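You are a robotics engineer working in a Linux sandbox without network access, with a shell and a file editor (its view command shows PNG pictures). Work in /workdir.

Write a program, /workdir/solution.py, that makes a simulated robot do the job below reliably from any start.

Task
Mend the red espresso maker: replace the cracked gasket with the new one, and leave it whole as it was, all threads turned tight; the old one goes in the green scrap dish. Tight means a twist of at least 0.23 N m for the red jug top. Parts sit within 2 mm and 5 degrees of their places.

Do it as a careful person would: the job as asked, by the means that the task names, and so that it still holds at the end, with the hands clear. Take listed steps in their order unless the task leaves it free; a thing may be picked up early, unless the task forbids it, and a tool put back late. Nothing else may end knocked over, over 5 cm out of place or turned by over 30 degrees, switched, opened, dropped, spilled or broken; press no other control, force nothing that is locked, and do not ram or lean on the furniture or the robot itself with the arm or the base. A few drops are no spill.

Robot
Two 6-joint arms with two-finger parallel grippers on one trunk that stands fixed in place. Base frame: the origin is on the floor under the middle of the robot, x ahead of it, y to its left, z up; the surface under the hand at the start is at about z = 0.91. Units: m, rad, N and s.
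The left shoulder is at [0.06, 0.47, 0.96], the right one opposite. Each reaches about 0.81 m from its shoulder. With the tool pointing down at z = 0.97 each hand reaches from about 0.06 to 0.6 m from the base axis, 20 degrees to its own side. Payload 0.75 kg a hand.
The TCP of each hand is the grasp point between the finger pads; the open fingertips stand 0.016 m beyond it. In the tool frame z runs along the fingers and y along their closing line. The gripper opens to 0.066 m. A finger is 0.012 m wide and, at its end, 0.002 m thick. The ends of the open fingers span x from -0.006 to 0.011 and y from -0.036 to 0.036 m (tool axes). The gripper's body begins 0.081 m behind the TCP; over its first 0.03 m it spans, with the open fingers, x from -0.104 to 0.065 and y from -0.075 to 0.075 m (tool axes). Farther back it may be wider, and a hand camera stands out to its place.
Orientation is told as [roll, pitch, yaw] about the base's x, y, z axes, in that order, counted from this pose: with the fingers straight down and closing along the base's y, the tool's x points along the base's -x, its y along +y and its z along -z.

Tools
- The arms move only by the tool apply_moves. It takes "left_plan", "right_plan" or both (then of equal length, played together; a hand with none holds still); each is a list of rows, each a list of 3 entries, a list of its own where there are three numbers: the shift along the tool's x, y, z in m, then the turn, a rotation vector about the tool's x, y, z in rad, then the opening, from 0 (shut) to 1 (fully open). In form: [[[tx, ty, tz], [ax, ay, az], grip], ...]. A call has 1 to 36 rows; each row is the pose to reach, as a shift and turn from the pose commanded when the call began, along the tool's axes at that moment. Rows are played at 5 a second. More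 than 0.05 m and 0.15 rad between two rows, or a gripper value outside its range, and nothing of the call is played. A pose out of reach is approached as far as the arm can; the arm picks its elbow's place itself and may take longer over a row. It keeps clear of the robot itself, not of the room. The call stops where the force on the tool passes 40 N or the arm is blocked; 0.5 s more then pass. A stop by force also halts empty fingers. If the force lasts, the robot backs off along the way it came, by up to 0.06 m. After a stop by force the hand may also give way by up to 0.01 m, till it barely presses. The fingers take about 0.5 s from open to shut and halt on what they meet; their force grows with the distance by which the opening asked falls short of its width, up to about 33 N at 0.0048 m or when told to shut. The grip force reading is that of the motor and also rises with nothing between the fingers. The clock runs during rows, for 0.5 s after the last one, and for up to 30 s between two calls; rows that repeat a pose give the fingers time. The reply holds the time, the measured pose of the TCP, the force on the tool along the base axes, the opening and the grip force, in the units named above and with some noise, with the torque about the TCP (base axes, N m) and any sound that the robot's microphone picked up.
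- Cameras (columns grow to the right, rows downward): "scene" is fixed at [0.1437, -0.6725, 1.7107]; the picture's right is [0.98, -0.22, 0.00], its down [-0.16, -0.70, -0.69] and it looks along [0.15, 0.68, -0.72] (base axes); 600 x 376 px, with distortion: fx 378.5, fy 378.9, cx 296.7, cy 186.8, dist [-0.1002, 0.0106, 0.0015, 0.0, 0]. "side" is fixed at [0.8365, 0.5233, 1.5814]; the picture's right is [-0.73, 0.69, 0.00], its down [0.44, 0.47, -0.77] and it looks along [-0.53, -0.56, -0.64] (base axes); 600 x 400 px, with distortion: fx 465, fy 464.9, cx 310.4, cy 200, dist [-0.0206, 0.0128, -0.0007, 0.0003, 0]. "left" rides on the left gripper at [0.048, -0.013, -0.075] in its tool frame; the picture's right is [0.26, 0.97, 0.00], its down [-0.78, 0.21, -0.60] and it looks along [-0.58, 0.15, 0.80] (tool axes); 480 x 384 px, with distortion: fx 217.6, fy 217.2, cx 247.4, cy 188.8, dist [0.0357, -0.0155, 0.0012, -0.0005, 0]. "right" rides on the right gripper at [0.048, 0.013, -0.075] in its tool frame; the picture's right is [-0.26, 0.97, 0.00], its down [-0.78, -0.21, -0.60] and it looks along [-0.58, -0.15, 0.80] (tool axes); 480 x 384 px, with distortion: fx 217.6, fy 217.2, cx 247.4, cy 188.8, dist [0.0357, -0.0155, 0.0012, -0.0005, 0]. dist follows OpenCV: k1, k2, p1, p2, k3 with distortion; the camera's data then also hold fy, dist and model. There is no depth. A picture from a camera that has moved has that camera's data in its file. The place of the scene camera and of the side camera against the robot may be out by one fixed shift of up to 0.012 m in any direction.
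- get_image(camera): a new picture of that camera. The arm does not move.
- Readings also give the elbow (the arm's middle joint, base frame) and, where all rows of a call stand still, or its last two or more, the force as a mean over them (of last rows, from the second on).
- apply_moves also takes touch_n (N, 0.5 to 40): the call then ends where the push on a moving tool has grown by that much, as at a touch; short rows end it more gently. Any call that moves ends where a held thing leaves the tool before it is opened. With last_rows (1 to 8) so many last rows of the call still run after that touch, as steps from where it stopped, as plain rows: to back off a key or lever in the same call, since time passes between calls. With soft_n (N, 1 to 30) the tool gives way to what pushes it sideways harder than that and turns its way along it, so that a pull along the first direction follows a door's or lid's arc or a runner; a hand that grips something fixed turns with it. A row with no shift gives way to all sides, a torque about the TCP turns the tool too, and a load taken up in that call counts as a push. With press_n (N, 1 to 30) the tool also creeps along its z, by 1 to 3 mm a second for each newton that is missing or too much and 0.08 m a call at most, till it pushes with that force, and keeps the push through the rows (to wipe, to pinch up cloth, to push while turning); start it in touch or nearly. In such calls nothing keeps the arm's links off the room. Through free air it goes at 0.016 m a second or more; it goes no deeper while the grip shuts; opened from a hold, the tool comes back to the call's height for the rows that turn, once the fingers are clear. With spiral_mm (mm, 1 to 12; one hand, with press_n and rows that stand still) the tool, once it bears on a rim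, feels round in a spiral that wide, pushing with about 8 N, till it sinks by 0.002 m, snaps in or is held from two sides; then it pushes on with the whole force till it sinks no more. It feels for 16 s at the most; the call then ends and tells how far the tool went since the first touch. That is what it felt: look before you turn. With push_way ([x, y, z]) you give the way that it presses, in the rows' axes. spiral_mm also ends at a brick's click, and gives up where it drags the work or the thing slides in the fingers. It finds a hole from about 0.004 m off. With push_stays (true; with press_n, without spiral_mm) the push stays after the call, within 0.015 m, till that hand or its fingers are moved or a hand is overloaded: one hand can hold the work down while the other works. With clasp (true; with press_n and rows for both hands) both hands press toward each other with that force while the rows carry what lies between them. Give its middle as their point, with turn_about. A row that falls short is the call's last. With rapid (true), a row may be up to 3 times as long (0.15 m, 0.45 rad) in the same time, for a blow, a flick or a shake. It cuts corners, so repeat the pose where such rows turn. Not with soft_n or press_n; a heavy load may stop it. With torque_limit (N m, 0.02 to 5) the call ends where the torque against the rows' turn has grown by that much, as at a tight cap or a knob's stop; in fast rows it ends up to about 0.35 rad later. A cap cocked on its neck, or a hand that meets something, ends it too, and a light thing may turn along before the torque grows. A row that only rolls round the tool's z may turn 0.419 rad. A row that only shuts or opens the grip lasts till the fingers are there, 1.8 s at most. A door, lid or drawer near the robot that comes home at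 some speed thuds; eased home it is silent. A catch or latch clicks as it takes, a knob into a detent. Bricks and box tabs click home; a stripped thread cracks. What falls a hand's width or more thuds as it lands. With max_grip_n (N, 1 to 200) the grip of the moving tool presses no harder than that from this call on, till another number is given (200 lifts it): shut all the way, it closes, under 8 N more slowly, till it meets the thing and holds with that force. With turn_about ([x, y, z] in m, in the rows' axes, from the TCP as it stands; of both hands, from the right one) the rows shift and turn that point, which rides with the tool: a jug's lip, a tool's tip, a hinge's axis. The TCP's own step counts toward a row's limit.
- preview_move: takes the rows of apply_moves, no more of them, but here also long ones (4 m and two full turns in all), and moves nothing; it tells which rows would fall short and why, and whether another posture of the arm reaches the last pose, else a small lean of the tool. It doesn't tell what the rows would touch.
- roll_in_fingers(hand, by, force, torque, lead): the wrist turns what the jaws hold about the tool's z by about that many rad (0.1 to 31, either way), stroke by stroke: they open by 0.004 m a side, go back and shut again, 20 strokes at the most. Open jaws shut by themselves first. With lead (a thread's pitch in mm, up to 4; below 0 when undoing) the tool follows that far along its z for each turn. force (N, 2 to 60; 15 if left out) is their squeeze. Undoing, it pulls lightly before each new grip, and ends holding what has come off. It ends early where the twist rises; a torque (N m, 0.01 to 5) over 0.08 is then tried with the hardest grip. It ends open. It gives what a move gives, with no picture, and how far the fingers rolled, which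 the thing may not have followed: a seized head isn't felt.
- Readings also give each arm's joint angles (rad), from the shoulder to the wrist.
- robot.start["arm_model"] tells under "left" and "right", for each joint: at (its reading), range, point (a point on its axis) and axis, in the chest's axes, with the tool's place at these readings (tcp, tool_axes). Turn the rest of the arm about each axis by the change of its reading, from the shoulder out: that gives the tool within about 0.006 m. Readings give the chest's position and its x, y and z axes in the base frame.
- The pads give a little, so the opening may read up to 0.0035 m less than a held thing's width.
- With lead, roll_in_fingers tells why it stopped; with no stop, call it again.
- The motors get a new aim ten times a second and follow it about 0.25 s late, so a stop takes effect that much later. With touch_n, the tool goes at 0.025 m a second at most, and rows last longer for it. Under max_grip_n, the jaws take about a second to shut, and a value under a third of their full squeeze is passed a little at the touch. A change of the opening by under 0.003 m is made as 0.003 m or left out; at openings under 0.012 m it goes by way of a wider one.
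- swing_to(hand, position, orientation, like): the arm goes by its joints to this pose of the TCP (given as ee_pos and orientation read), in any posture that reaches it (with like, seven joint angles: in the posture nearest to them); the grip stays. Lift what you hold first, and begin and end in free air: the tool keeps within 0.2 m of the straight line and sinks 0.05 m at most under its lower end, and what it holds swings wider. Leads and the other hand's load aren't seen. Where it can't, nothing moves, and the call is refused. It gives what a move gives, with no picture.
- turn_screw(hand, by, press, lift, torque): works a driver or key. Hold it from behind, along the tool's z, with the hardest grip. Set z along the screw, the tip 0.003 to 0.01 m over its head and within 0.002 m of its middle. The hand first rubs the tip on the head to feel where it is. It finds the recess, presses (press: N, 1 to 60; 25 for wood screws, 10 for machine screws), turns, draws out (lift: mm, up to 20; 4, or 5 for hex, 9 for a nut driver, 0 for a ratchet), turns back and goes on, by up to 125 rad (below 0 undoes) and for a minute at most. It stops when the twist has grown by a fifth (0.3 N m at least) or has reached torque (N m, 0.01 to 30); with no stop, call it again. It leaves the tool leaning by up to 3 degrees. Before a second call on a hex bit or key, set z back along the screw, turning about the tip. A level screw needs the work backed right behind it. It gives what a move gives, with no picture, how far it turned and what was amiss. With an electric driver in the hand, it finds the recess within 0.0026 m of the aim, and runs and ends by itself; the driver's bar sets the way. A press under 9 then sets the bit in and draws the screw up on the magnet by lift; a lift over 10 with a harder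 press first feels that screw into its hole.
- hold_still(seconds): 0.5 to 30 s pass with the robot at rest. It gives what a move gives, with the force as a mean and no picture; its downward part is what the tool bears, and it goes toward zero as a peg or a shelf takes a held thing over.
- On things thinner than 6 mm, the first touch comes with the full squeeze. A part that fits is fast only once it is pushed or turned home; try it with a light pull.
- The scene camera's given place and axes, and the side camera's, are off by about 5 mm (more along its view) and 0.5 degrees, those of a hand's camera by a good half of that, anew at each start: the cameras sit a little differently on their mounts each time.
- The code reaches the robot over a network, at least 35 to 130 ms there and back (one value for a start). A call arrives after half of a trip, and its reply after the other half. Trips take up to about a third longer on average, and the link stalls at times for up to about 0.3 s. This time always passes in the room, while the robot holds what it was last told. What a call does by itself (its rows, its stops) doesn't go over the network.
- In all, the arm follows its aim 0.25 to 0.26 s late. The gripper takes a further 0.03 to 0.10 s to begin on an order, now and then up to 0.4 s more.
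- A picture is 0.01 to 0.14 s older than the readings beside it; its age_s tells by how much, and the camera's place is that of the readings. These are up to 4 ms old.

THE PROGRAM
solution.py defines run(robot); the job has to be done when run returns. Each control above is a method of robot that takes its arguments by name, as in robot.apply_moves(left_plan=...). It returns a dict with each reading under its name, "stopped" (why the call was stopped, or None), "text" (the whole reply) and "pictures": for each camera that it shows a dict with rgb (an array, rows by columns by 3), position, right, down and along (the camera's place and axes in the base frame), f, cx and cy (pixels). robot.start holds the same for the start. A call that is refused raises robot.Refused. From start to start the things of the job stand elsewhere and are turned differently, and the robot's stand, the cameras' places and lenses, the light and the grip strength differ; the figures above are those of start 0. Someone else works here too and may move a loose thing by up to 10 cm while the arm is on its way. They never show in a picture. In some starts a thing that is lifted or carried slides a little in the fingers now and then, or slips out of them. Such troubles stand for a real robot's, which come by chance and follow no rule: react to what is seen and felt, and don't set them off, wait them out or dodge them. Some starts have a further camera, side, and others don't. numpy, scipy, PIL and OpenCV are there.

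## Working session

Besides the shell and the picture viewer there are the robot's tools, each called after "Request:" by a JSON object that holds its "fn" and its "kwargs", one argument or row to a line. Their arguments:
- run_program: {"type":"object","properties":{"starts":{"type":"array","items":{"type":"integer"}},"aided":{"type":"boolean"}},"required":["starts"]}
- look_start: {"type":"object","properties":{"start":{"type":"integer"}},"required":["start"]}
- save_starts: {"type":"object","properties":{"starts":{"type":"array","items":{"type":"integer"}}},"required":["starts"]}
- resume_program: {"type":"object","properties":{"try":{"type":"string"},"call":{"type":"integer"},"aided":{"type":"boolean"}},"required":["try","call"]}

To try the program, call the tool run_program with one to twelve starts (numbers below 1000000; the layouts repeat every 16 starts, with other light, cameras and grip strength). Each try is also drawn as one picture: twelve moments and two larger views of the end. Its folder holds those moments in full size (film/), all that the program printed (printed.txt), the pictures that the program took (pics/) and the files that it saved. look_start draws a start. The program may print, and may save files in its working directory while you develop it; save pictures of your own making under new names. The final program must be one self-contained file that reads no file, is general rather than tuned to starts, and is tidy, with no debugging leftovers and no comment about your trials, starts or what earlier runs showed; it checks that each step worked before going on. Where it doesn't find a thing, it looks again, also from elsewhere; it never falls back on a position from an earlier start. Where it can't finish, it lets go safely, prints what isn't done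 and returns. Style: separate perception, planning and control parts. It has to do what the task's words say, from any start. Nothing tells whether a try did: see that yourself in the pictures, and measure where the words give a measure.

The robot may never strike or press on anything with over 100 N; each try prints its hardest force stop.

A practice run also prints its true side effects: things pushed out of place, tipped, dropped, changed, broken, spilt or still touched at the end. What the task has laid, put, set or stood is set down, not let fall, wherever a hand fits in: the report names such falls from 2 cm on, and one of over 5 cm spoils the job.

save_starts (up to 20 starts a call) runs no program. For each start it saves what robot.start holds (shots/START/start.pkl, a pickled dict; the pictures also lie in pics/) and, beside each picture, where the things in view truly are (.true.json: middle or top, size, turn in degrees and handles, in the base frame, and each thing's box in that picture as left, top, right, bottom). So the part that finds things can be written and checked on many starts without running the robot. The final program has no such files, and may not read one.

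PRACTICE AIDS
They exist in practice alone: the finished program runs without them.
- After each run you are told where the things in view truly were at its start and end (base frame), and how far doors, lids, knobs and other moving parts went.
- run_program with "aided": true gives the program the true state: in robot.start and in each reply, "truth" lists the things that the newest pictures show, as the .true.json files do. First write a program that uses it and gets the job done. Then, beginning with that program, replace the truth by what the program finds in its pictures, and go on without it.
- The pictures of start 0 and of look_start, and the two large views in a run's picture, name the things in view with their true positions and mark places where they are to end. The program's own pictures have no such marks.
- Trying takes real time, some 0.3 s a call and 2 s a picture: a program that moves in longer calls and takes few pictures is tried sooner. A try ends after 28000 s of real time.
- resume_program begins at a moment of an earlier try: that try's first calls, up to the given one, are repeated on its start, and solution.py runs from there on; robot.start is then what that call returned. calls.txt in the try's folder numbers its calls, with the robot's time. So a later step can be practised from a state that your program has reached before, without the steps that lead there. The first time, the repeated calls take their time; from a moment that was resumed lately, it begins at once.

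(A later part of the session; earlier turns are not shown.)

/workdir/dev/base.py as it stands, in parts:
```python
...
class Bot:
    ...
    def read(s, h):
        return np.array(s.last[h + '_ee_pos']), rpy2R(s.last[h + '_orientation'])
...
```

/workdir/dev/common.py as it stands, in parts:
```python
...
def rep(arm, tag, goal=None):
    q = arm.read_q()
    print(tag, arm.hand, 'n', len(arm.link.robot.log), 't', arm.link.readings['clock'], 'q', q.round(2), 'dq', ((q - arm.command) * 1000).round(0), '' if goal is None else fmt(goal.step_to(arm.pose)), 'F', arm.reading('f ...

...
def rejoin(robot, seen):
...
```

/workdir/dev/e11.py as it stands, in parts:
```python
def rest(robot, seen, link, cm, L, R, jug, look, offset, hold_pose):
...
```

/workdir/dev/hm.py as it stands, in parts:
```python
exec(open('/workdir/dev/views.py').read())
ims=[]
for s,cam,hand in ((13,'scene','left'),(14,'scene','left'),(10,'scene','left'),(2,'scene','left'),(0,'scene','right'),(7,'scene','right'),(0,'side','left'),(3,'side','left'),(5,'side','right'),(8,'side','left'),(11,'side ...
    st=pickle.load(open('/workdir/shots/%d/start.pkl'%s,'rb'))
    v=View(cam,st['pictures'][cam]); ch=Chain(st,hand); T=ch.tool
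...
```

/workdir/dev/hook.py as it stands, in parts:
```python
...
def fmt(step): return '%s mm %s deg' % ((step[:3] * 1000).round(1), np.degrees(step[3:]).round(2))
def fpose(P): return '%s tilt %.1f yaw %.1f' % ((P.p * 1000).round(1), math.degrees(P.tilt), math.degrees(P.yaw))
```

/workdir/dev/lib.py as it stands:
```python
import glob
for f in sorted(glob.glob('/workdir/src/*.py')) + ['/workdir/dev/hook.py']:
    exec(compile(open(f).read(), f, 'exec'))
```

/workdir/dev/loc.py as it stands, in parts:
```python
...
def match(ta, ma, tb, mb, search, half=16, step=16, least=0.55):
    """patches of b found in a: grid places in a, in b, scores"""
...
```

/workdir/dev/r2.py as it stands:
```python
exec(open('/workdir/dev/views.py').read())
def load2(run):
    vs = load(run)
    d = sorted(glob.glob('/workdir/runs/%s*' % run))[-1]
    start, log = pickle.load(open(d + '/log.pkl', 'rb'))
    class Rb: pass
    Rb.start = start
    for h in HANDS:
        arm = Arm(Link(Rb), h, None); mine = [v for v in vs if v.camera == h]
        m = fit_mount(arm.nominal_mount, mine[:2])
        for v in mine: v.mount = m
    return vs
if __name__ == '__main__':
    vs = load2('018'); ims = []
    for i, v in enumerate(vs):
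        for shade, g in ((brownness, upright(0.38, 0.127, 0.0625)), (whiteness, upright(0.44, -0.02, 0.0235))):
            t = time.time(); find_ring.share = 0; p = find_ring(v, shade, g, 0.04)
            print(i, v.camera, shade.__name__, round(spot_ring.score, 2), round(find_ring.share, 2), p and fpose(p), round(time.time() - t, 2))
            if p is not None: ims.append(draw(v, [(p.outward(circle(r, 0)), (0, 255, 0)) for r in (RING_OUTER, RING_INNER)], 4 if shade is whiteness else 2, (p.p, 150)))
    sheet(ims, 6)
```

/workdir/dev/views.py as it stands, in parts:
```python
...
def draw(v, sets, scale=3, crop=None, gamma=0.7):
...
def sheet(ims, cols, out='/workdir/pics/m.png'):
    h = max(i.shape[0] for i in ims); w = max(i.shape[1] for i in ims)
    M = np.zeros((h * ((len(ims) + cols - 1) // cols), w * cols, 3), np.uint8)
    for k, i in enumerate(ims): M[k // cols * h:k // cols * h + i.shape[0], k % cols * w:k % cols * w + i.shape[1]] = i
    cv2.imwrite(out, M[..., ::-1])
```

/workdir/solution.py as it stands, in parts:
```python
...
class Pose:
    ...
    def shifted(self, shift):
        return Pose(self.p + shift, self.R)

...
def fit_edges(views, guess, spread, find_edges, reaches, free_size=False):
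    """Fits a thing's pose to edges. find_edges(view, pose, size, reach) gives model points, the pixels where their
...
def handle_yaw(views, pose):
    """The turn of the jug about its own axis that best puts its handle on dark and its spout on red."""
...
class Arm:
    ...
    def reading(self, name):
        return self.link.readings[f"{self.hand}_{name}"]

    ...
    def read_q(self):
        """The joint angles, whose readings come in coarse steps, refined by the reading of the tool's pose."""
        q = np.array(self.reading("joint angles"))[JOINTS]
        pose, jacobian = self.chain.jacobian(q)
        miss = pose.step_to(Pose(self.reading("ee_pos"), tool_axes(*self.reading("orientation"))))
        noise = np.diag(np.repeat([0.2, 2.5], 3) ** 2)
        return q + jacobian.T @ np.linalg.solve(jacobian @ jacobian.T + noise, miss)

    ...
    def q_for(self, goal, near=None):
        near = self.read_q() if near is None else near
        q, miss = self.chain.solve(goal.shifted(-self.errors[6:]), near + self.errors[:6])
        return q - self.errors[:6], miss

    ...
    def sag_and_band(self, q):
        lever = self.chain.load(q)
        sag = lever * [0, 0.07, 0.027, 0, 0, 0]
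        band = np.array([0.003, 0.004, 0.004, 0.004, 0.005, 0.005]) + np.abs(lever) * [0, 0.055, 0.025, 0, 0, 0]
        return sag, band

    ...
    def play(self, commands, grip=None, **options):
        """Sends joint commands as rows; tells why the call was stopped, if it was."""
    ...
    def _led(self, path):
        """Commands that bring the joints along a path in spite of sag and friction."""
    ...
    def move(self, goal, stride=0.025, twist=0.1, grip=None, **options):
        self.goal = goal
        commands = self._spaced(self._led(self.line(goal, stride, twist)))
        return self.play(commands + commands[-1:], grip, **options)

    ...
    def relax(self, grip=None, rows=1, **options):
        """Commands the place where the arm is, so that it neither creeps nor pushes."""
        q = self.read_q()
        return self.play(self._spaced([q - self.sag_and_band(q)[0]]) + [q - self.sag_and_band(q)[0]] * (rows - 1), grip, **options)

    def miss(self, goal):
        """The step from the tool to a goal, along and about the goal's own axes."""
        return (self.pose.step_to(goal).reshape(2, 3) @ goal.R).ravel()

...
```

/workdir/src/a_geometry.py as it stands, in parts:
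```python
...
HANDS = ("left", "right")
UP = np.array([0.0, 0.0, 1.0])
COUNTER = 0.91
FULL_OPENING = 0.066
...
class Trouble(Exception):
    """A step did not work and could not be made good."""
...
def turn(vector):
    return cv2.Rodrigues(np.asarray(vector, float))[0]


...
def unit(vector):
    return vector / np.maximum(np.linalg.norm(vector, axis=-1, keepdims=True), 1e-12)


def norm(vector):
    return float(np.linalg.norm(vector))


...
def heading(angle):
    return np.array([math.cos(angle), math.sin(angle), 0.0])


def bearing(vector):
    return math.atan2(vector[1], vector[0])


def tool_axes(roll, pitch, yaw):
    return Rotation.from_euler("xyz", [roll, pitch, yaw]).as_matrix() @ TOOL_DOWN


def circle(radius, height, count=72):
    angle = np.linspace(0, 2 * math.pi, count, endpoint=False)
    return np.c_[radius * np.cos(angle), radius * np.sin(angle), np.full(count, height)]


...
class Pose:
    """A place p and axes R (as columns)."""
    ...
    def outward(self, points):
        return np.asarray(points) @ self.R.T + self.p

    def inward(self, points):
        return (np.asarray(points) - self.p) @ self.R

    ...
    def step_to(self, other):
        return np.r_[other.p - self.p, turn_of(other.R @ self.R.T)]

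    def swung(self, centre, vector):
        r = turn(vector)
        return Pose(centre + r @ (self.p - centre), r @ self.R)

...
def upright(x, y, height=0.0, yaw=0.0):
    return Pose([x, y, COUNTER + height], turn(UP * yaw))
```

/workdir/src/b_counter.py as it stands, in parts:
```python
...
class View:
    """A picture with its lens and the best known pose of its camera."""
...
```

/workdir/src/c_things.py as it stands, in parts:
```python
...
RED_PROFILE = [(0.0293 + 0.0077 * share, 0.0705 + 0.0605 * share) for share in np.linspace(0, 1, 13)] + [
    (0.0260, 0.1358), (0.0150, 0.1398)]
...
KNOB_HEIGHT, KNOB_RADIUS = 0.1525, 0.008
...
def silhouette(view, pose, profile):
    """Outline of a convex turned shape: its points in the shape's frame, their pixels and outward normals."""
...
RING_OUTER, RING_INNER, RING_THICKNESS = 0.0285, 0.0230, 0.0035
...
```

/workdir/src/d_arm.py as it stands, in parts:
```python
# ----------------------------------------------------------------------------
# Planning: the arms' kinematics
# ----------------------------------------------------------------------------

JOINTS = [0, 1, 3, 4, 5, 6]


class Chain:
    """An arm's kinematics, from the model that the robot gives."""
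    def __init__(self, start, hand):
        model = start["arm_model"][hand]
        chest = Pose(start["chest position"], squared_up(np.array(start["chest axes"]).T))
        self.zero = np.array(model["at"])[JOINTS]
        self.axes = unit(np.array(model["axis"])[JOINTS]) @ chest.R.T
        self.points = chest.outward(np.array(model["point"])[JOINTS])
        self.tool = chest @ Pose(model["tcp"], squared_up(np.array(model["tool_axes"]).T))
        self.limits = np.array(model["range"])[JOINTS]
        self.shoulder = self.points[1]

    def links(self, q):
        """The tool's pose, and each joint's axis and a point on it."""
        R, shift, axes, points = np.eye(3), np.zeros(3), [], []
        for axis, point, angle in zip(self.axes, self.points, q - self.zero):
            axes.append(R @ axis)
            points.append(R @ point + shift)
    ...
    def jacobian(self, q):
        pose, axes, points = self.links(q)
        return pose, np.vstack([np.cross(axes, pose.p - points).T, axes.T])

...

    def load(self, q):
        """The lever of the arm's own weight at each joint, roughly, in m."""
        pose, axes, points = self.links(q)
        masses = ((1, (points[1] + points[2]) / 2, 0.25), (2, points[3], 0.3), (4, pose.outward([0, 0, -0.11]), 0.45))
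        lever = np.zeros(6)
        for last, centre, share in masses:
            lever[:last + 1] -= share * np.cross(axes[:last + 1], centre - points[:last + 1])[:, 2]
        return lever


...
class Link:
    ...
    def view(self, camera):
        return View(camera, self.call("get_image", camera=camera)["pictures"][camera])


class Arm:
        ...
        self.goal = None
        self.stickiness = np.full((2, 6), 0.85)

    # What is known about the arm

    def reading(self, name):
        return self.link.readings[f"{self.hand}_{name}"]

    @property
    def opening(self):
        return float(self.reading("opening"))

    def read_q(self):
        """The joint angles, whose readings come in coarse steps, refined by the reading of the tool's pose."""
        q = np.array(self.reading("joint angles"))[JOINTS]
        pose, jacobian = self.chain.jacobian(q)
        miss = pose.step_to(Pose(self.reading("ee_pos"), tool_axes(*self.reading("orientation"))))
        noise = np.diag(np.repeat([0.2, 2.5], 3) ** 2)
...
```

View /workdir/pics/m.png

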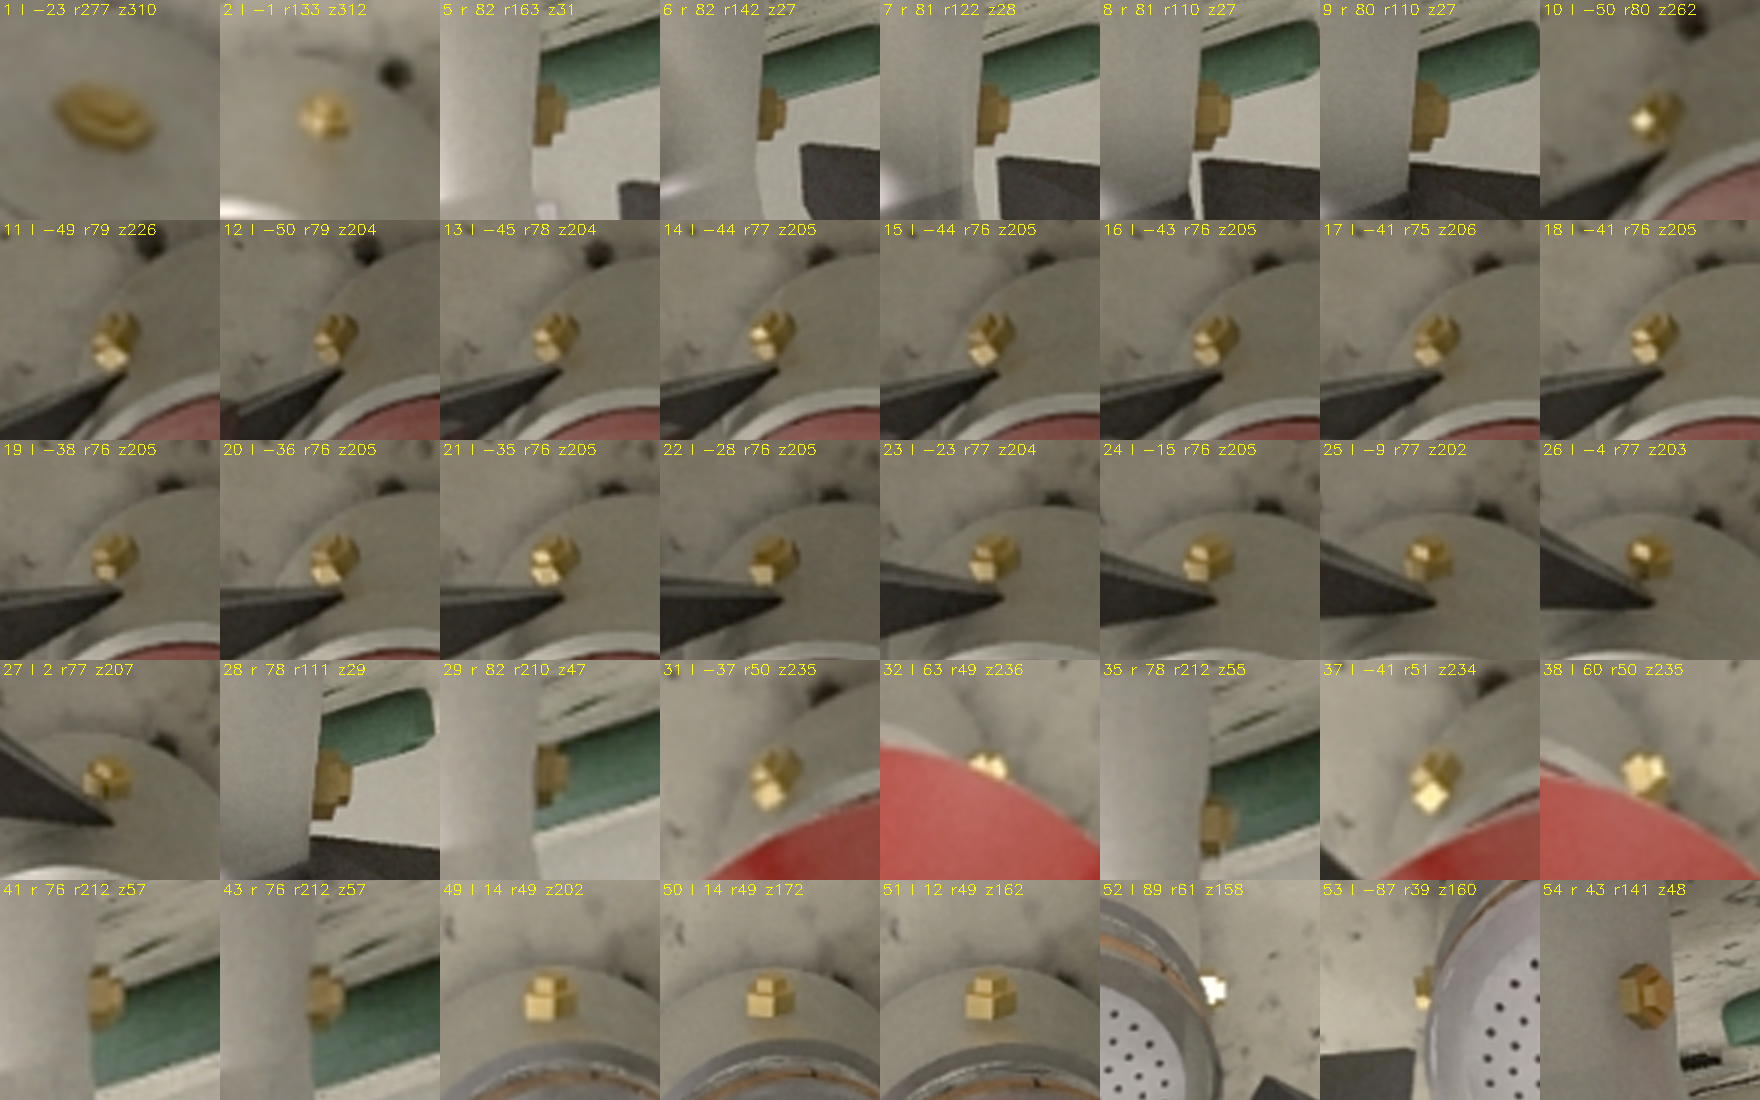

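```bash
cd /workdir; cp -r src dev/src_explore; python3 - <<'E'
s=open('src/d_arm.py').read()
i=s.index('# ----------------------------------------------------------------------------\n# Control: one arm')
chain,arm=s[:i],s[i:]
chain=chain.replace('''JOINTS = [0, 1, 3, 4, 5, 6]
''','''JOINTS = [0, 1, 3, 4, 5, 6]
STIFFNESS = np.array([125.0, 280.0, 250.0, 95.0, 90.0, 11.0])
FAR_REACH = 0.592
''')
chain=chain.replace('''        self.shoulder = self.points[1]
''','''        self.shoulder = self.points[1]
        tool, axes, points = self.links(np.zeros(6))
        self.sense = math.copysign(1, axes[0, 2])
        self.upper_arm, self.forearm = norm(points[2] - points[1]), norm(points[4] - points[2])
        self.elbow_set = math.atan2(points[2, 0] - points[1, 0], points[2, 2] - points[1, 2])
        self.wrist = tool.inward(points[4])
''')
chain=chain.replace('''    def load(self, q):''','''    def stretch(self, goal):
        """How far the wrist is from the shoulder at a pose."""
        return norm(goal.outward(self.wrist) - self.shoulder)

    def posture(self, goal, reach=FAR_REACH):
        """Joint angles for a pose, with the elbow up and well within the joints' ranges; None if there are none."""
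        offset = goal.outward(self.wrist) - self.shoulder
        a, b, c = self.upper_arm, self.forearm, norm(offset)
        if not 0.22 < c < reach:
            return None
        swivel, lean = bearing(offset), math.acos(offset[2] / c)
        upper = lean - math.acos((a * a + c * c - b * b) / (2 * a * c)) - self.elbow_set
        fore = lean + math.acos((b * b + c * c - a * a) / (2 * b * c))
        hand = (turn(UP * swivel) @ turn([0, fore, 0])).T @ goal.R
        flip = math.copysign(1, hand[0, 2])
        q = np.array([swivel, upper, fore - upper, math.atan2(flip * hand[1, 2], flip * hand[0, 2]),
                      flip * math.acos(np.clip(hand[2, 2], -1, 1)), math.atan2(flip * hand[2, 1], -flip * hand[2, 0])])
        q[[0, 3, 5]] *= self.sense
        return q if (q > self.limits[:, 0] + 0.15).all() and (q < self.limits[:, 1] - 0.15).all() else None

    def leaned(self, goal, reach=FAR_REACH):
        """The pose, with the tool leaning outward as far as it must to be reached."""
        axis = np.cross(heading(bearing(goal.p - self.shoulder)), UP)
        for angle in np.arange(0, 1.1, 0.04):
            pose = goal.swung(goal.p, axis * angle)
            if self.stretch(pose) < reach:
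                break
        return pose

    def tucked(self, q, share):
        """The arm drawn up and back by a share of the way to its rest."""
        shoulder, elbow = share * (np.array([-0.35, 1.55]) - q[1:3])
        wrist = np.clip(q[4] - (shoulder + elbow) * math.cos(q[3]), -1.7, 2.05)
        return np.array([q[0], q[1] + shoulder, q[2] + elbow, q[3], wrist, q[5]])

    def give(self, q, force):
        """How far the commands must lie beyond the joints for the tool to press down with a force."""
        return -force * self.jacobian(q)[1][2] / STIFFNESS

    def load(self, q):''')
open('src/d_chain.py','w').write(chain.rstrip('\n')+'\n\n\n')
open('src/f_arm.py','w').write(arm.rstrip('\n')+'\n\n\n')
E
rm src/d_arm.py
cat > src/e_plans.py <<'E'
# ----------------------------------------------------------------------------
# Planning: room for the hands
# ----------------------------------------------------------------------------

# Balls that cover a hand, in tool axes: x, y, z, radius. A finger's y counts from its inner face.
FINGER_BALLS = np.array([[0.0045, 0.002, 0.011, 0.006], [0.003, 0.005, -0.003, 0.011], [0.001, 0.009, -0.024, 0.017],
                         [0.0, 0.013, -0.052, 0.026]])
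BODY_BALLS = np.array([[0.0, y, -0.108, 0.031] for y in (-0.05, -0.025, 0.0, 0.025, 0.05)] + [
    [0.053, -0.013, -0.082, 0.013], [0.053, 0.013, -0.082, 0.013], [-0.080, 0.0, -0.128, 0.031],
    [-0.045, 0.0, -0.135, 0.020], [0.0, 0.0, -0.150, 0.042], [0.0, 0.0, -0.200, 0.045]])

# Upright cylinders that cover each thing, in its own frame: x, bottom, top, radius.
HANDLE_SOLIDS = [[0.049, 0.114, 0.128, 0.008], [0.063, 0.077, 0.125, 0.007]]
SOLIDS = {"boiler": [[0.0, 0.0, 0.067, 0.039]],
          "jug": [[0.0, 0.049, 0.140, 0.038], [0.0, 0.140, 0.157, 0.009], [-0.040, 0.120, 0.131, 0.006]] + HANDLE_SOLIDS,
          "plate": [[0.0, -0.003, 0.003, 0.028]],
          "old gasket": [[0.0, -RING_THICKNESS, 0.0, RING_OUTER]],
          "new gasket": [[0.0, -RING_THICKNESS, 0.0, RING_OUTER]],
          "dish": [[0.0, 0.0, 0.018, 0.070]],
          "box": [[0.0, 0.0, 0.024, 0.047]]}
WORKTOP = np.array([[0.0, 0.0, 0.0, COUNTER, 10.0]])


def hand_balls(tool, opening=FULL_OPENING):
    fingers = FINGER_BALLS + [0, opening / 2, 0, 0]
    balls = np.vstack([fingers, fingers * [1, -1, 1, 1], BODY_BALLS])
    return np.c_[tool.outward(balls[:, :3]), balls[:, 3]]


def placed(shape, pose):
    """A thing's cylinders in the base frame: x, y, bottom, top, radius."""
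    shape = np.array(shape)
    feet = pose.outward(np.c_[shape[:, 0], np.zeros(len(shape)), shape[:, 1]])
    return np.c_[feet, feet[:, 2] + shape[:, 2] - shape[:, 1], shape[:, 3]]


def solids_of(places, *without):
    return np.vstack([np.zeros((0, 5))] + [placed(SOLIDS[name], pose) for name, pose in places.items()
                                            if name not in without])


def clearance(balls, solids):
    aside = np.linalg.norm(balls[:, None, :2] - solids[:, :2], axis=2) - solids[:, 4]
    beyond = np.maximum(solids[:, 2] - balls[:, 2:3], balls[:, 2:3] - solids[:, 3])
    return float((np.hypot(aside.clip(0), beyond.clip(0)) - balls[:, 3:]).min(initial=1.0))


def ball_gap(first, second):
    return float((np.linalg.norm(first[:, None, :3] - second[:, :3], axis=2) - first[:, 3:] - second[:, 3]).min())


def solid_gap(first, second):
    aside = np.linalg.norm(first[:, None, :2] - second[:, :2], axis=2) - first[:, 4:] - second[:, 4]
    beyond = np.maximum(second[:, 2] - first[:, 3:4], first[:, 2:3] - second[:, 3])
    return float(np.maximum(aside, beyond).min(initial=1.0))


def plan_route(chain, first, last, opening, solids, other_hand):
    """Joint angles to pass through, so that the hand keeps clear of the things and of the other hand."""
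    def room(q):
        balls = hand_balls(chain.pose(q), opening)
        return min(clearance(balls, np.vstack([solids, WORKTOP])), ball_gap(balls, other_hand))

    def margin(route):
        ends, least = (room(first), room(last)), 1.0
        for a, b in zip([first] + route, route):
            for share in np.linspace(0, 1, 2 + int(np.abs(b - a).max() / 0.08)):
                q = a + share * (b - a)
                wanted = min([0.03] + [end + 0.05 * np.abs(q - at).max() - 0.004 for end, at in zip(ends, (first, last))])
                least = min(least, room(q) - wanted)
        return least

    best = (-1.0, None)
    for up, down in ((0, 0), (0.4, 0), (0, 0.4), (0.4, 0.4), (1, 0), (0, 1), (1, 1)):
        route = [chain.tucked(q, share) for q, share in ((first, up), (last, down)) if share] + [last]
        best = max(best, (margin(route), route), key=lambda option: option[0])
        if best[0] >= 0:
            break
    if best[0] < -0.015:
        raise Trouble("there is no clear way for the hand")
    return best[1]


# ----------------------------------------------------------------------------
# Planning: the grips
# ----------------------------------------------------------------------------

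FINGERTIP = np.array([0.0045, 0.0, 0.0166])
LEVEL_PITCH = 0.115
KNOB_IN_HAND = np.array([0.001, 0.0, 0.007])
HOLD_PITCH, HOLD_HEIGHT, HOLD_DEPTH = math.radians(22), 0.036, 0.0035
SPANNER_SLACK = 0.15


def holder_pose(pot, way, back=0.0):
    """Nearly level fingers round the boiler's waist, pointing along a bearing; or drawn back from there."""
    axes = tool_axes(0, HOLD_PITCH - math.pi / 2, way)
    rise = 0.5 * max(0.0, back - 0.06)
    return Pose(pot.p + UP * (HOLD_HEIGHT + rise) + heading(way) * (HOLD_DEPTH - back) - axes @ FINGERTIP, axes)


def spanner_pose(jug, sense, angle=0.0, slack=0.0, up=0.0):
    """The open hand as a spanner: one finger behind the handle, one against the lid's rim. Sense 1 loosens."""
    grip = Pose([0.0265, sense * 0.0142, 0.1315 + up], tool_axes(0, 0, sense * (math.radians(219.2) - slack)))
    return jug.spun(sense * angle) @ grip


def knob_pose(jug, axes, up=0.0):
    return Pose(jug.p + UP * (KNOB_HEIGHT + up) - axes @ KNOB_IN_HAND, axes)


E
python3 - <<'E'
s=open('/workdir/src/a_geometry.py').read()
s=s.replace('''    @property
    def yaw(self):''','''    def spun(self, angle):
        return Pose(self.p, self.R @ turn(UP * angle))

    @property
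    def height(self):
        return float(self.p[2] - COUNTER)

    @property
    def yaw(self):''')
open('/workdir/src/a_geometry.py','w').write(s.rstrip('\n')+'\n\n\n')
E
cat > dev/hm2.py <<'E'
exec(open('/workdir/dev/views.py').read())
st=pickle.load(open('/workdir/shots/0/start.pkl','rb'))
rng=np.random.default_rng(0)
for h in HANDS:
    ch=Chain(st,h); worst=0; n=0
    for k in range(300):
        g=Pose([rng.uniform(.25,.5),rng.uniform(0,.5)*(1 if h=='left' else -1),rng.uniform(.93,1.15)],tool_axes(rng.normal()*.2,rng.uniform(-1.3,.2),rng.uniform(-3,3)))
        q=ch.posture(g)
        if q is not None: n+=1; worst=max(worst,np.abs(ch.pose(q).step_to(g)).max())
    print(h,n,worst)
jug=upright(0.38,0.125,0,math.radians(44))
for pitch in (22,26,30):
  HOLD_PITCH=math.radians(pitch)
  H=hand_balls(holder_pose(jug,math.radians(41)),0.063); print('counter',clearance(H[8:],WORKTOP), (H[8:,2]-H[8:,3]).min()-COUNTER)
  for sense in (1,-1): print(pitch,sense,[round(1000*ball_gap(H,hand_balls(spanner_pose(jug.spun(math.radians(a)),sense)))) for a in range(-44,316,15)])
  print('handle',[round(1000*clearance(H,placed(HANDLE_SOLIDS,jug.spun(math.radians(a))))) for a in range(-44,316,15)])
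ims=[]
for s,cam,hand in ((13,'scene','left'),(14,'scene','left'),(2,'scene','left'),(7,'scene','right'),(0,'side','left'),(5,'side','right'),(11,'side','left'),(9,'side','left')):
    st=pickle.load(open('/workdir/shots/%d/start.pkl'%s,'rb'))
    v=View(cam,st['pictures'][cam]); ch=Chain(st,hand); T=ch.tool
    sets=[]
    for b in hand_balls(T):
        n=unit(b[:3]-v.pose.p); e=unit(np.cross(n,UP)); sets.append((b[:3]+circle(b[3],0,int(b[3]*1200))@np.array([e,np.cross(n,e),n]),(255,255,0)))
    d=norm(T.p-v.pose.p); sc=max(2,int(round(1400*d/v.focal[0])))
    ims.append(draw(v,sets,sc,(T.outward([0,0,-0.1]),230),0.45))
sheet(ims,4)
E
python3 dev/hm2.py
```

```text
left 202 0.001233981428433382
right 209 0.0012343793669850006
counter 0.014967793164319744 0.014967793164319732
22 1 [41, 44, 49, 49, 37, 24, 12, 1, -5, -5, 1, 7, 4, 3, 3, -9, -15, -12, -1, 13, 28, 43, 46, 42]
22 -1 [18, 31, 44, 53, 46, 42, 41, 43, 48, 36, 20, 5, -7, -14, -13, -3, 5, 5, 4, 5, -3, -6, -2, 7]
handle [52, 59, 66, 69, 62, 55, 48, 40, 31, 20, 10, -5, -14, -11, 2, 9, -6, -14, -11, 2, 15, 26, 36, 44]
counter 0.022631883827893398 0.022631883827893384
26 1 [31, 33, 39, 40, 28, 15, 2, -9, -16, -16, -9, -1, -5, -6, -6, -19, -26, -22, -10, 5, 20, 35, 35, 31]
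26 -1 [9, 22, 35, 42, 36, 32, 31, 33, 38, 27, 12, -3, -17, -25, -23, -13, -4, -4, -5, -5, -14, -17, -13, -3]
handle [51, 58, 65, 68, 62, 55, 47, 39, 29, 18, 6, -9, -19, -14, 1, 6, -7, -18, -15, -1, 13, 24, 35, 43]
counter 0.03029776791645479 0.030297767916454776
30 1 [21, 24, 29, 32, 19, 7, -6, -18, -26, -26, -19, -8, -11, -12, -14, -28, -37, -32, -18, -3, 13, 27, 26, 22]
30 -1 [0, 14, 26, 33, 26, 22, 21, 24, 29, 19, 4, -11, -26, -36, -34, -21, -10, -10, -11, -14, -24, -27, -23, -12]
handle [50, 58, 65, 68, 61, 54, 46, 37, 27, 15, 4, -13, -23, -15, 1, 2, -8, -22, -20, -4, 10, 21, 33, 42]
```

View /workdir/pics/m.png

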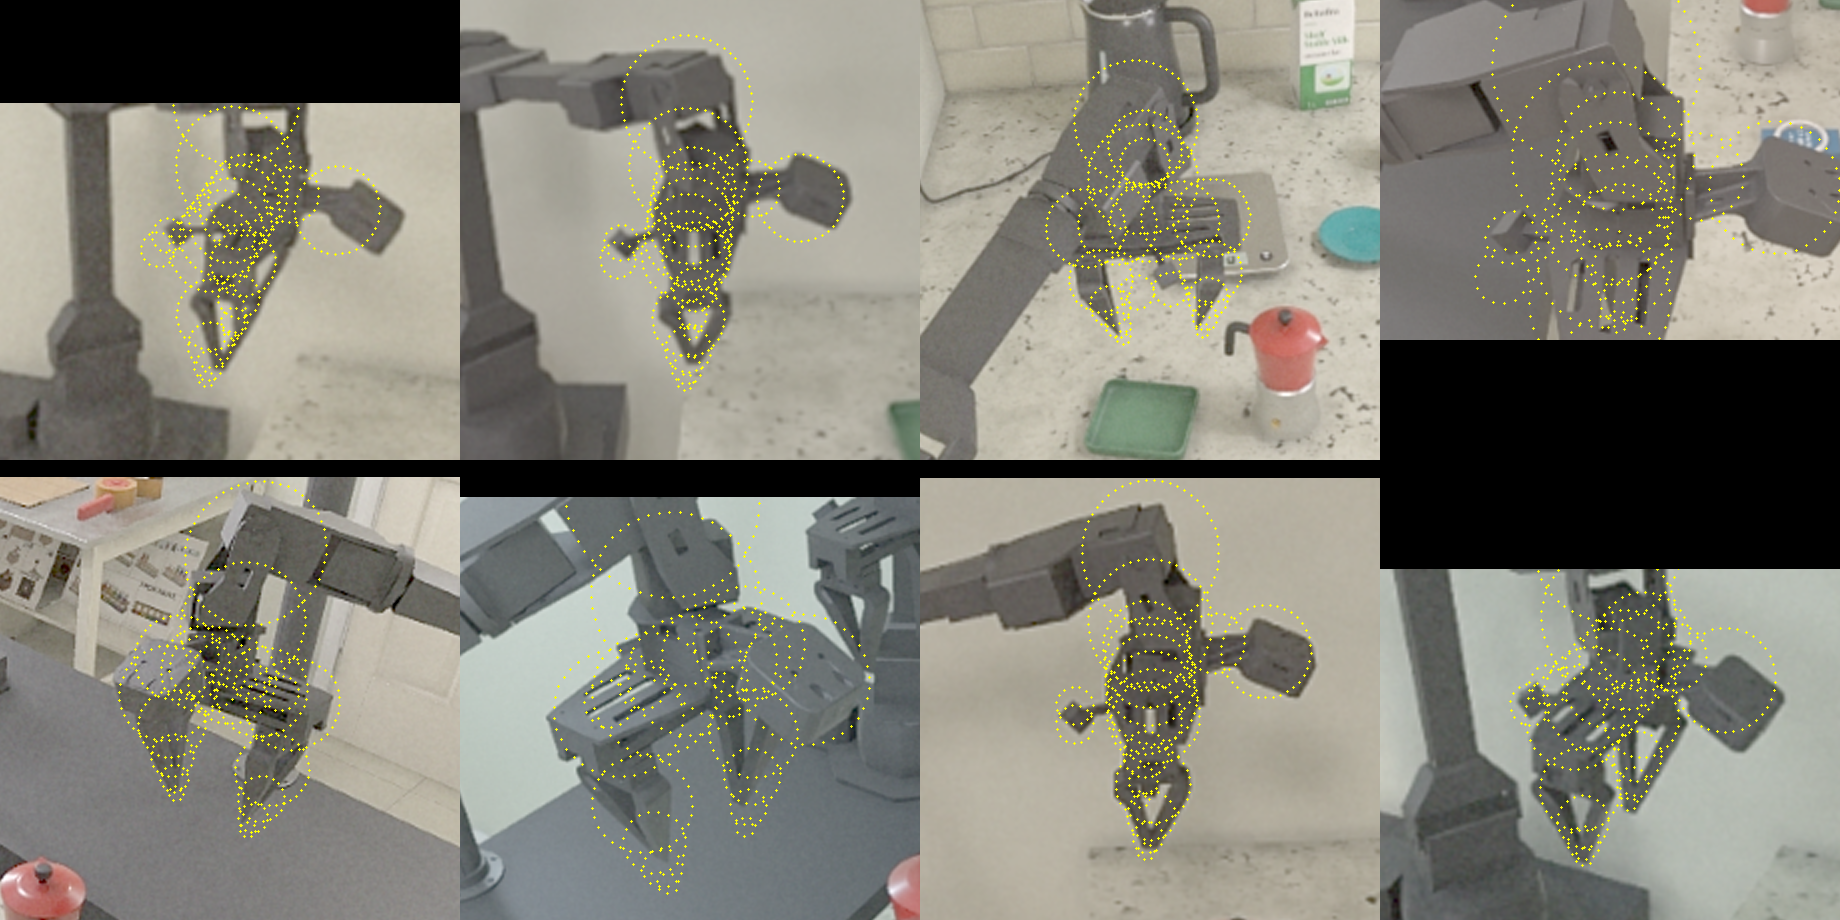

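```bash
cd /workdir; cat > dev/e22.py <<'E'
RESUME = ('012', 8)
def explore(robot, seen):
    global HOLD_HEIGHT, HOLD_DEPTH
    link, cm, L, R, look = rejoin(robot, seen)
    def settle(goal, slack, arm=L):
        n = len(robot.log); ok = arm.settle(goal, slack, 12); print('settle', ok, len(robot.log) - n, fmt(arm.miss(goal)))
    FINE = np.array([0.0007, 0.0007, 0.001, 0.015, 0.015, 0.02])
    v = look(L); w = look(R)
    jug, size, share = fit_edges([v, w], upright(0.377, 0.131), [.01, .01, 0.0, 0, 0, 0], jug_edges, (15, 8, 4, 3)); jug = handle_yaw([v, w], jug); print('jug', fpose(jug), share)
    way = math.radians(75)
    R.move(holder_pose(jug, math.radians(41), 0.14), grip=1.0)
    q = R.chain.posture(holder_pose(jug, way, 0.11)); print(q)
    way = math.radians(41)
    R.move(holder_pose(jug, way, 0.06)); v = look(R)
    def refit(v):
        j, size, share = fit_edges([v], jug, [.003, .003, 0.0005, 0, 0, 0], jug_edges, (6, 4, 3)); print('  jug', fpose(j), round(share, 2)); return j
    jug = refit(v)
    R.move(holder_pose(jug, way, 0.04), 0.01); settle(R.goal, FINE * 2, R); jug = refit(look(R))
    R.move(holder_pose(jug, way, 0.018), 0.005); settle(R.goal, FINE, R); jug = refit(look(R))
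    for depth, height in ((-0.002, 0.036), (0.0035, 0.034), (0.0035, 0.036), (0.0035, 0.038), (0.0035, 0.040), (0.007, 0.038), (0.007, 0.036), (0.0035, 0.0365)):
        HOLD_HEIGHT, HOLD_DEPTH = height, depth
        R.relax(1.0, 3)
        goal = holder_pose(jug, way); R.move(goal, 0.004); settle(goal, FINE, R)
        R.relax(0.0, 4); v = look(R); jug = refit(v); tip = R.pose.outward(FINGERTIP) - jug.p
        print('HOLD', depth, height, 'tip', (tip @ heading(way) * 1000).round(1), (tip[2] * 1000).round(1), 'opening', R.opening, R.reading('grasp_force'))
    print('CALLS', len(robot.log))
    q = R.read_q(); R.play([q - R.sag_and_band(q)[0] + R.chain.give(q, 13)] * 3); v = look(R, 'jug', 'boiler'); jug = refit(v); tip = R.pose.outward(FINGERTIP) - jug.p
    print('PRESS tip', (tip @ heading(way) * 1000).round(1), (tip[2] * 1000).round(1), 'opening', R.opening)
    L.move(L.pose.shifted(UP * 0.01), grip=1.0)
    L.move(L.chain.leaned(spanner_pose(jug, -1, 0, 0.15, 0.06))); v = look(L)
    jug, size, share = fit_edges([v], jug, [.01, .01, 0, 0, 0, 0], jug_edges, (15, 8, 4, 3)); jug = handle_yaw([v], jug); print('jug', fpose(jug), size, share)
    FINE = np.array([0.0015, 0.001, 0.0015, 0.015, 0.015, 0.03])
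    L.move(spanner_pose(jug, -1, 0, 0.15, 0.022), 0.01); settle(L.goal, FINE); look(L)
    L.move(spanner_pose(jug, -1, 0, 0.15), 0.005); settle(L.goal, FINE); rep(L, 'in', L.goal)
    L.move(spanner_pose(jug, -1), twist=0.04); rep(L, 'contact', L.goal); look(L, 'jug', 'boiler')
    a = 0
    for k in range(16):
        step = 0.07
        path = [L.q_for(spanner_pose(jug, -1, a + step * s))[0] for s in (0.33, 0.66, 1)]
        a += step
        cs = L._led(path)
        L.play(cs + cs[-1:] * 2); rep(L, 'crank', spanner_pose(jug, -1, a)); print('holder opening', R.opening, R.reading('force'))
        v = look(R, 'jug', 'boiler')
        if (L.read_q() - L.command)[5] > 0.09 or R.opening < 0.055: break
E
cat src/*.py dev/hook.py dev/common.py dev/e22.py > solution.py
cat > dev/crank.py <<'E'
import re,sys,glob
row=''
for l in open(glob.glob('/workdir/runs/%s*'%sys.argv[1])[0]+'/printed.txt'):
    m=re.match(r'(roll|crank|press|contact|shut) (\w+) n (\d+) t \S+ q \[(.*?)\] dq \[(.*?)\].* F \[(.*?)\] T \[(.*?)\] o (\S+)',l)
    if m:
        if row: print(row)
        row='%-7s q6 %6s dq %s F %s Tz %s'%(m[1],m[4].split()[-1],' '.join(x.rstrip('.') for x in m[5].split()),m[6],m[7].split()[-1])
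    m=re.match(r'\s+truth (two-cup boiler|red jug top) \[(.*?)\] (\S+) (\S+) \[(.*?),',l)
    if m and row and m[1][:3] not in row: row+=' | %s %s %s'%(m[1][:3],m[2] if m[1][0]=='t' else m[5],m[3])
    if l.startswith('holder op'): row+=' ho '+l.split()[2]
print(row)
E
```

```text
(no output)
```

Request:
{"fn": "resume_program", "kwargs": {
  "try": "024_start0",
  "call": 250,
  "aided": true
}}

```text
start 0: the program ran to its end; ended at 519 s after 129 calls; force stops 0; side effects: sp boiler is still touched; sp top is still touched; picture: runs/026_start0/film.png
truly, at the start (base frame, m): two-cup boiler middle [0.379, 0.115, 0.939], turned -136.0 degrees; new gasket middle [0.442, -0.023, 0.932], turned -96.0 degrees; red jug top middle [0.387, 0.123, 1.013], turned -136.0 degrees; scrap top [0.485, 0.299, 0.914], turned 148.0 degrees; green scrap dish middle [0.485, 0.299, 0.919], turned 148.0 degrees; spares box middle [0.442, -0.023, 0.92], turned -96.0 degrees; kitchen scale tare button middle [0.664, 0.185, 0.929], slid to -0.0 (shut 0.0, open 0.002)
truly, at the end (base frame, m): two-cup boiler middle [0.387, 0.116, 0.939], turned -148.0 degrees; new gasket middle [0.442, -0.023, 0.932], turned -96.0 degrees; red jug top middle [0.377, 0.122, 1.013], turned -35.0 degrees; scrap top [0.485, 0.299, 0.914], turned 148.0 degrees; spares box middle [0.442, -0.023, 0.92], turned -96.0 degrees; green scrap dish middle [0.485, 0.299, 0.919], turned 148.0 degrees; kitchen scale tare button middle [0.664, 0.185, 0.929], slid to -0.0 (shut 0.0, open 0.002); pantry cupboard drawer middle [0.54, 0.285, 0.781], slid to 0.0 (shut 0.0, open 0.475); saucer middle [0.7, 0.05, 0.918], turned -90.0 degrees; top cutlery unit drawer middle [0.54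, -0.148, 0.78], slid to 0.0 (shut 0.0, open 0.475); saucer middle [0.68, -0.09, 0.918], turned -90.0 degrees; kitchen scale middle [0.75, 0.24, 0.919], turned -90.0 degrees; second cutlery unit drawer middle [0.54, -0.148, 0.637], slid to 0.0 (shut 0.0, open 0.475)
truly, parts that move: kitchen scale tare button slides from 0 (shut) to 2 (open) mm: -0 at the start, -0 to -0 on the way, -0 at the end; top cutlery unit drawer slides from 0 (shut) to 475 (open) mm: 0 at the start, 0 to 0 on the way, 0 at the end; pantry cupboard drawer slides from 0 (shut) to 475 (open) mm: 0 at the start, 0 to 0 on the way, 0 at the end; second cutlery unit drawer slides from 0 (shut) to 475 (open) mm: 0 at the start, 0 to 0 on the way, 0 at the end
-35.0 0 [0.96, 1.067] [0.117, 0.074, 0.107]
crank left n 128 t 510.5 q [ 0.72  0.34  1.15  0.11  1.67 -1.19] dq [-4.  3. 12. -5.  1.  9.] [ 1.5  1.6 -0.4] mm [ 0.27 -0.03  0.45] deg F [-3.7, 5.4, -2.0] T [0.07, 0.03, 0.02] o 0.066 0.0 None
holder opening 0.0617 [1.6, -0.4, 8.8]
  located True 109 surprise [ 0. -0. -0.] mm [-0.01  0.01 -0.02] deg
      truth two-cup boiler [0.387, 0.116, 0.939] -148.0 0 [0.91, 0.968] [0.077, 0.077, 0.058]
      truth red jug top [0.378, 0.122, 1.013] -35.0 0 [0.96, 1.067] [0.117, 0.074, 0.107]
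crank left n 130 t 512.5 q [ 0.72  0.34  1.14  0.1   1.67 -1.27] dq [-5.  3. 14. -6. -2.  5.] [ 2.2  2.  -0.8] mm [ 0.27 -0.18  0.25] deg F [-6.0, 5.2, -3.5] T [-0.09, -0.09, 0.1] o 0.066 0.1 None
holder opening 0.0617 [0.8, -1.8, 10.2]
  located True 116 surprise [-0.1  0.2 -0. ] mm [-0.01 -0.04 -0.04] deg
      truth two-cup boiler [0.387, 0.116, 0.939] -148.0 0 [0.91, 0.968] [0.077, 0.077, 0.058]
      truth red jug top [0.378, 0.122, 1.013] -35.0 0 [0.96, 1.067] [0.117, 0.074, 0.107]
crank left n 132 t 514.5 q [ 0.71  0.34  1.14  0.1   1.67 -1.34] dq [-4. -2. 23. -6. -5.  9.] [ 1.3  3.8 -0.2] mm [ 0.29 -0.17  0.56] deg F [-4.6, 6.1, -3.0] T [0.09, 0.03, 0.07] o 0.066 0.0 None
holder opening 0.0617 [0.5, -1.4, 10.0]
  located True 111 surprise [ 0.1 -0.1  0. ] mm [-0.02  0.01  0.03] deg
      truth two-cup boiler [0.387, 0.116, 0.939] -148.0 0 [0.91, 0.968] [0.077, 0.077, 0.058]
      truth red jug top [0.378, 0.122, 1.013] -35.0 0 [0.96, 1.067] [0.117, 0.074, 0.107]
crank left n 134 t 516.5 q [ 0.71  0.36  1.11  0.1   1.68 -1.41] dq [-5.  6.  9. -6.  1. 11.] [ 2.8  3.  -0.7] mm [0.48 0.01 0.76] deg F [-6.1, 6.6, -3.8] T [-0.11, -0.14, 0.11] o 0.066 0.0 None
holder opening 0.0617 [0.9, -1.4, 9.2]
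  located True 111 surprise [-0.1 -0.   0. ] mm [ 0.01 -0.01 -0.01] deg
      truth two-cup boiler [0.387, 0.116, 0.939] -148.0 0 [0.91, 0.968] [0.077, 0.077, 0.058]
      truth red jug top [0.377, 0.122, 1.013] -35.0 0 [0.96, 1.067] [0.117, 0.074, 0.107]
crank left n 136 t 518.5 q [ 0.71  0.37  1.1   0.1   1.68 -1.48] dq [-5.  8.  7. -6. -1.  7.] [ 3.6  2.3 -1.1] mm [ 0.38 -0.09  0.52] deg F [-5.7, 6.9, -2.9] T [-0.09, -0.13, 0.09] o 0.066 0.0 None
holder opening 0.0617 [0.6, -1.1, 9.6]
  located True 117 surprise [ 0.1 -0.2 -0. ] mm [-0.01  0.02  0.06] deg
      truth two-cup boiler [0.387, 0.116, 0.939] -148.0 0 [0.91, 0.968] [0.077, 0.077, 0.058]
      truth red jug top [0.377, 0.122, 1.013] -35.0 0 [0.96, 1.067] [0.117, 0.074, 0.107]
```

```bash
cd /workdir; d=$(ls -d runs/026*); grep -E "HOLD|PRESS|CALLS|jug \[|settle|Error|Trace" $d/printed.txt | grep -v truth | cut -c1-150; python3 dev/crank.py 026
```

```text
jug [381.3 120.3 910. ] tilt 0.0 yaw 0.0
jug [381.2 123.9 910. ] tilt 0.0 yaw -0.0 1.006708842054045 0.6185185185185185
jug [381.2 123.9 910. ] tilt 0.0 yaw 44.0
jug [376.7 130.9 910. ] tilt 0.0 yaw 166.0 0.6810810810810811
  jug [380.5 134.  914.5] tilt 0.0 yaw 166.0 0.7
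settle True 1 [-0.1  0.2  0.9] mm [ 0.49  0.03 -0.06] deg
  jug [379.6 133.3 913.7] tilt 0.0 yaw 166.0 0.68
settle True 2 [ 0.4 -0.4  0.1] mm [ 0.54  0.01 -0.11] deg
  jug [378.8 132.8 913.6] tilt 0.0 yaw 166.0 0.63
settle True 5 [ 0.6  0.  -0.7] mm [0.4  0.29 0.04] deg
  jug [383.2 135.  913.8] tilt 0.0 yaw 166.0 0.47
HOLD -0.002 0.036 tip -5.9 35.9 opening 0.061 32.0
settle True 2 [-0.4  0.1  0.3] mm [-0.1  -0.02 -0.09] deg
  jug [384.4 135.  914.9] tilt 0.0 yaw 166.0 0.43
HOLD 0.0035 0.034 tip 2.1 32.8 opening 0.0621 32.7
settle True 1 [ 0.6  0.4 -0.6] mm [-0.2  -0.01 -0.  ] deg
  jug [386.3 134.6 915.1] tilt 0.0 yaw 166.0 0.46
HOLD 0.0035 0.036 tip 3.1 35.8 opening 0.0627 33.1
settle True 5 [ 0.   0.5 -0. ] mm [-0.13  0.69  0.03] deg
  jug [390.  131.6 915.5] tilt 0.0 yaw 166.0 0.27
HOLD 0.0035 0.038 tip 2.9 38.6 opening 0.0638 32.7
settle True 10 [-0.6 -0.6  0.7] mm [-0.08 -0.86 -0.13] deg
  jug [389.8 131.8 913.4] tilt 0.0 yaw 166.0 0.51
HOLD 0.0035 0.04 tip 2.5 41.8 opening 0.0644 32.9
settle True 1 [-0.6 -0.3 -0.4] mm [ 0.13  0.02 -0.4 ] deg
  jug [389.6 131.7 913.6] tilt 0.0 yaw 166.0 0.43
HOLD 0.007 0.038 tip 7.2 36.7 opening 0.0632 32.5
settle True 2 [0.4 0.1 0.3] mm [ 0.06 -0.05 -0.13] deg
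  jug [391.2 130.3 915.5] tilt 0.0 yaw 166.0 0.46
HOLD 0.007 0.036 tip 6.7 34.3 opening 0.0626 33.5
settle True 2 [-0.2 -0.6 -0.1] mm [-0.03  0.46 -0.01] deg
  jug [390.7 129.4 915.8] tilt 0.0 yaw 166.0 0.42
HOLD 0.0035 0.0365 tip 4.1 35.6 opening 0.0638 32.6
CALLS 82
  jug [388.4 131.1 915.2] tilt 0.0 yaw 166.0 0.49
PRESS tip 4.1 35.3 opening 0.0638
jug [383.3 129.8 915.2] tilt 0.0 yaw 156.0 0.9999999987115847 0.524390243902439
settle True 1 [-0.8 -0.1  0.5] mm [-0.22 -0.14 -0.16] deg
settle False 12 [-0.1 -1.   0.3] mm [-0.15  0.1   0.13] deg
contact q6  -0.31 dq -3 18 4 -2 1 4 F -3.1, 4.0, -3.5 Tz -0.02 | two 0.384, 0.12, 0.939 -140.0 | red 0.96 -26.0
crank   q6  -0.38 dq 5 15 6 0 2 17 F -1.4, -0.9, 2.3 Tz 0.14 ho 0.0638 | two 0.384, 0.12, 0.939 -140.0 | red 0.96 -26.0
crank   q6  -0.43 dq 6 4 3 6 4 35 F -5.3, 1.7, 3.0 Tz 0.44 ho 0.0632 | two 0.384, 0.12, 0.939 -140.0 | red 0.96 -27.0
crank   q6  -0.53 dq 9 12 10 6 3 10 F -4.5, 0.8, -1.1 Tz 0.07 ho 0.0627 | two 0.384, 0.118, 0.939 -143.0 | red 0.96 -30.0
crank   q6  -0.59 dq 10 3 15 8 3 22 F -7.7, 2.7, -0.8 Tz 0.23 ho 0.0626 | two 0.384, 0.117, 0.939 -144.0 | red 0.96 -31.0
crank   q6  -0.67 dq 9 1 8 10 8 21 F -10.4, 6.9, 0.3 Tz 0.28 ho 0.0622 | two 0.385, 0.116, 0.939 -146.0 | red 0.96 -33.0
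crank   q6  -0.73 dq 7 -3 14 10 7 29 F -11.6, 7.5, 0.0 Tz 0.41 ho 0.0617 | two 0.386, 0.116, 0.939 -148.0 | red 0.96 -35.0
crank   q6  -0.84 dq -2 -1 14 -4 6 -2 F -5.2, 7.3, -1.1 Tz -0.13 ho 0.0617 | two 0.387, 0.116, 0.939 -148.0 | red 0.96 -35.0
crank   q6  -0.91 dq -1 6 11 -3 2 -2 F -3.3, 4.9, -1.4 Tz -0.07 ho 0.0617 | two 0.387, 0.116, 0.939 -148.0 | red 0.96 -35.0
crank   q6  -0.98 dq 1 1 19 -3 -7 5 F -5.4, 4.7, -1.4 Tz 0.05 ho 0.0617 | two 0.387, 0.116, 0.939 -148.0 | red 0.96 -35.0
crank   q6  -1.05 dq 1 7 14 -3 -1 7 F -1.6, 2.5, -1.2 Tz 0.06 ho 0.0617 | two 0.387, 0.116, 0.939 -148.0 | red 0.96 -35.0
crank   q6  -1.12 dq -1 2 20 -1 -3 9 F -5.4, 6.1, -4.2 Tz 0.07 ho 0.0617 | two 0.387, 0.116, 0.939 -148.0 | red 0.96 -35.0
crank   q6  -1.19 dq -4 3 12 -5 1 9 F -3.7, 5.4, -2.0 Tz 0.02 ho 0.0617 | two 0.387, 0.116, 0.939 -148.0 | red 0.96 -35.0
crank   q6  -1.27 dq -5 3 14 -6 -2 5 F -6.0, 5.2, -3.5 Tz 0.1 ho 0.0617 | two 0.387, 0.116, 0.939 -148.0 | red 0.96 -35.0
crank   q6  -1.34 dq -4 -2 23 -6 -5 9 F -4.6, 6.1, -3.0 Tz 0.07 ho 0.0617 | two 0.387, 0.116, 0.939 -148.0 | red 0.96 -35.0
crank   q6  -1.41 dq -5 6 9 -6 1 11 F -6.1, 6.6, -3.8 Tz 0.11 ho 0.0617 | two 0.387, 0.116, 0.939 -148.0 | red 0.96 -35.0
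crank   q6  -1.48 dq -5 8 7 -6 -1 7 F -5.7, 6.9, -2.9 Tz 0.09 ho 0.0617 | two 0.387, 0.116, 0.939 -148.0 | red 0.96 -35.0
```

```bash
cd /workdir; cat > dev/ov.py <<'E'
exec(open('/workdir/dev/r2.py').read().split("if __name__")[0])
vs=load2('026'); ims=[]
J=upright(0.3767,0.1309,0,math.radians(166))
for i in (6,7,8,9):
    v=vs[i]; print(i,v.camera,v.located,fpose(v.pose))
    sets=[(J.outward(silhouette(v,J,RED_PROFILE)[0]),(0,255,0))]+[(J.outward(circle(r,z,60)),(255,255,0)) for r,z in ((0.0385,0),(0.0312,0.036),(0.0327,0.049),(0.0327,0.070))]
    ims.append(draw(v,sets,2))
sheet(ims,2)
E
python3 dev/ov.py
```

```text
6 right True [ 192.3  -70.1 1000.9] tilt 75.8 yaw 125.3
7 right True [244.8  31.8 936.2] tilt 76.8 yaw 125.4
8 right True [263.6  47.6 942.2] tilt 76.4 yaw 125.8
9 right True [278.9  63.  941.7] tilt 76.5 yaw 125.6
```

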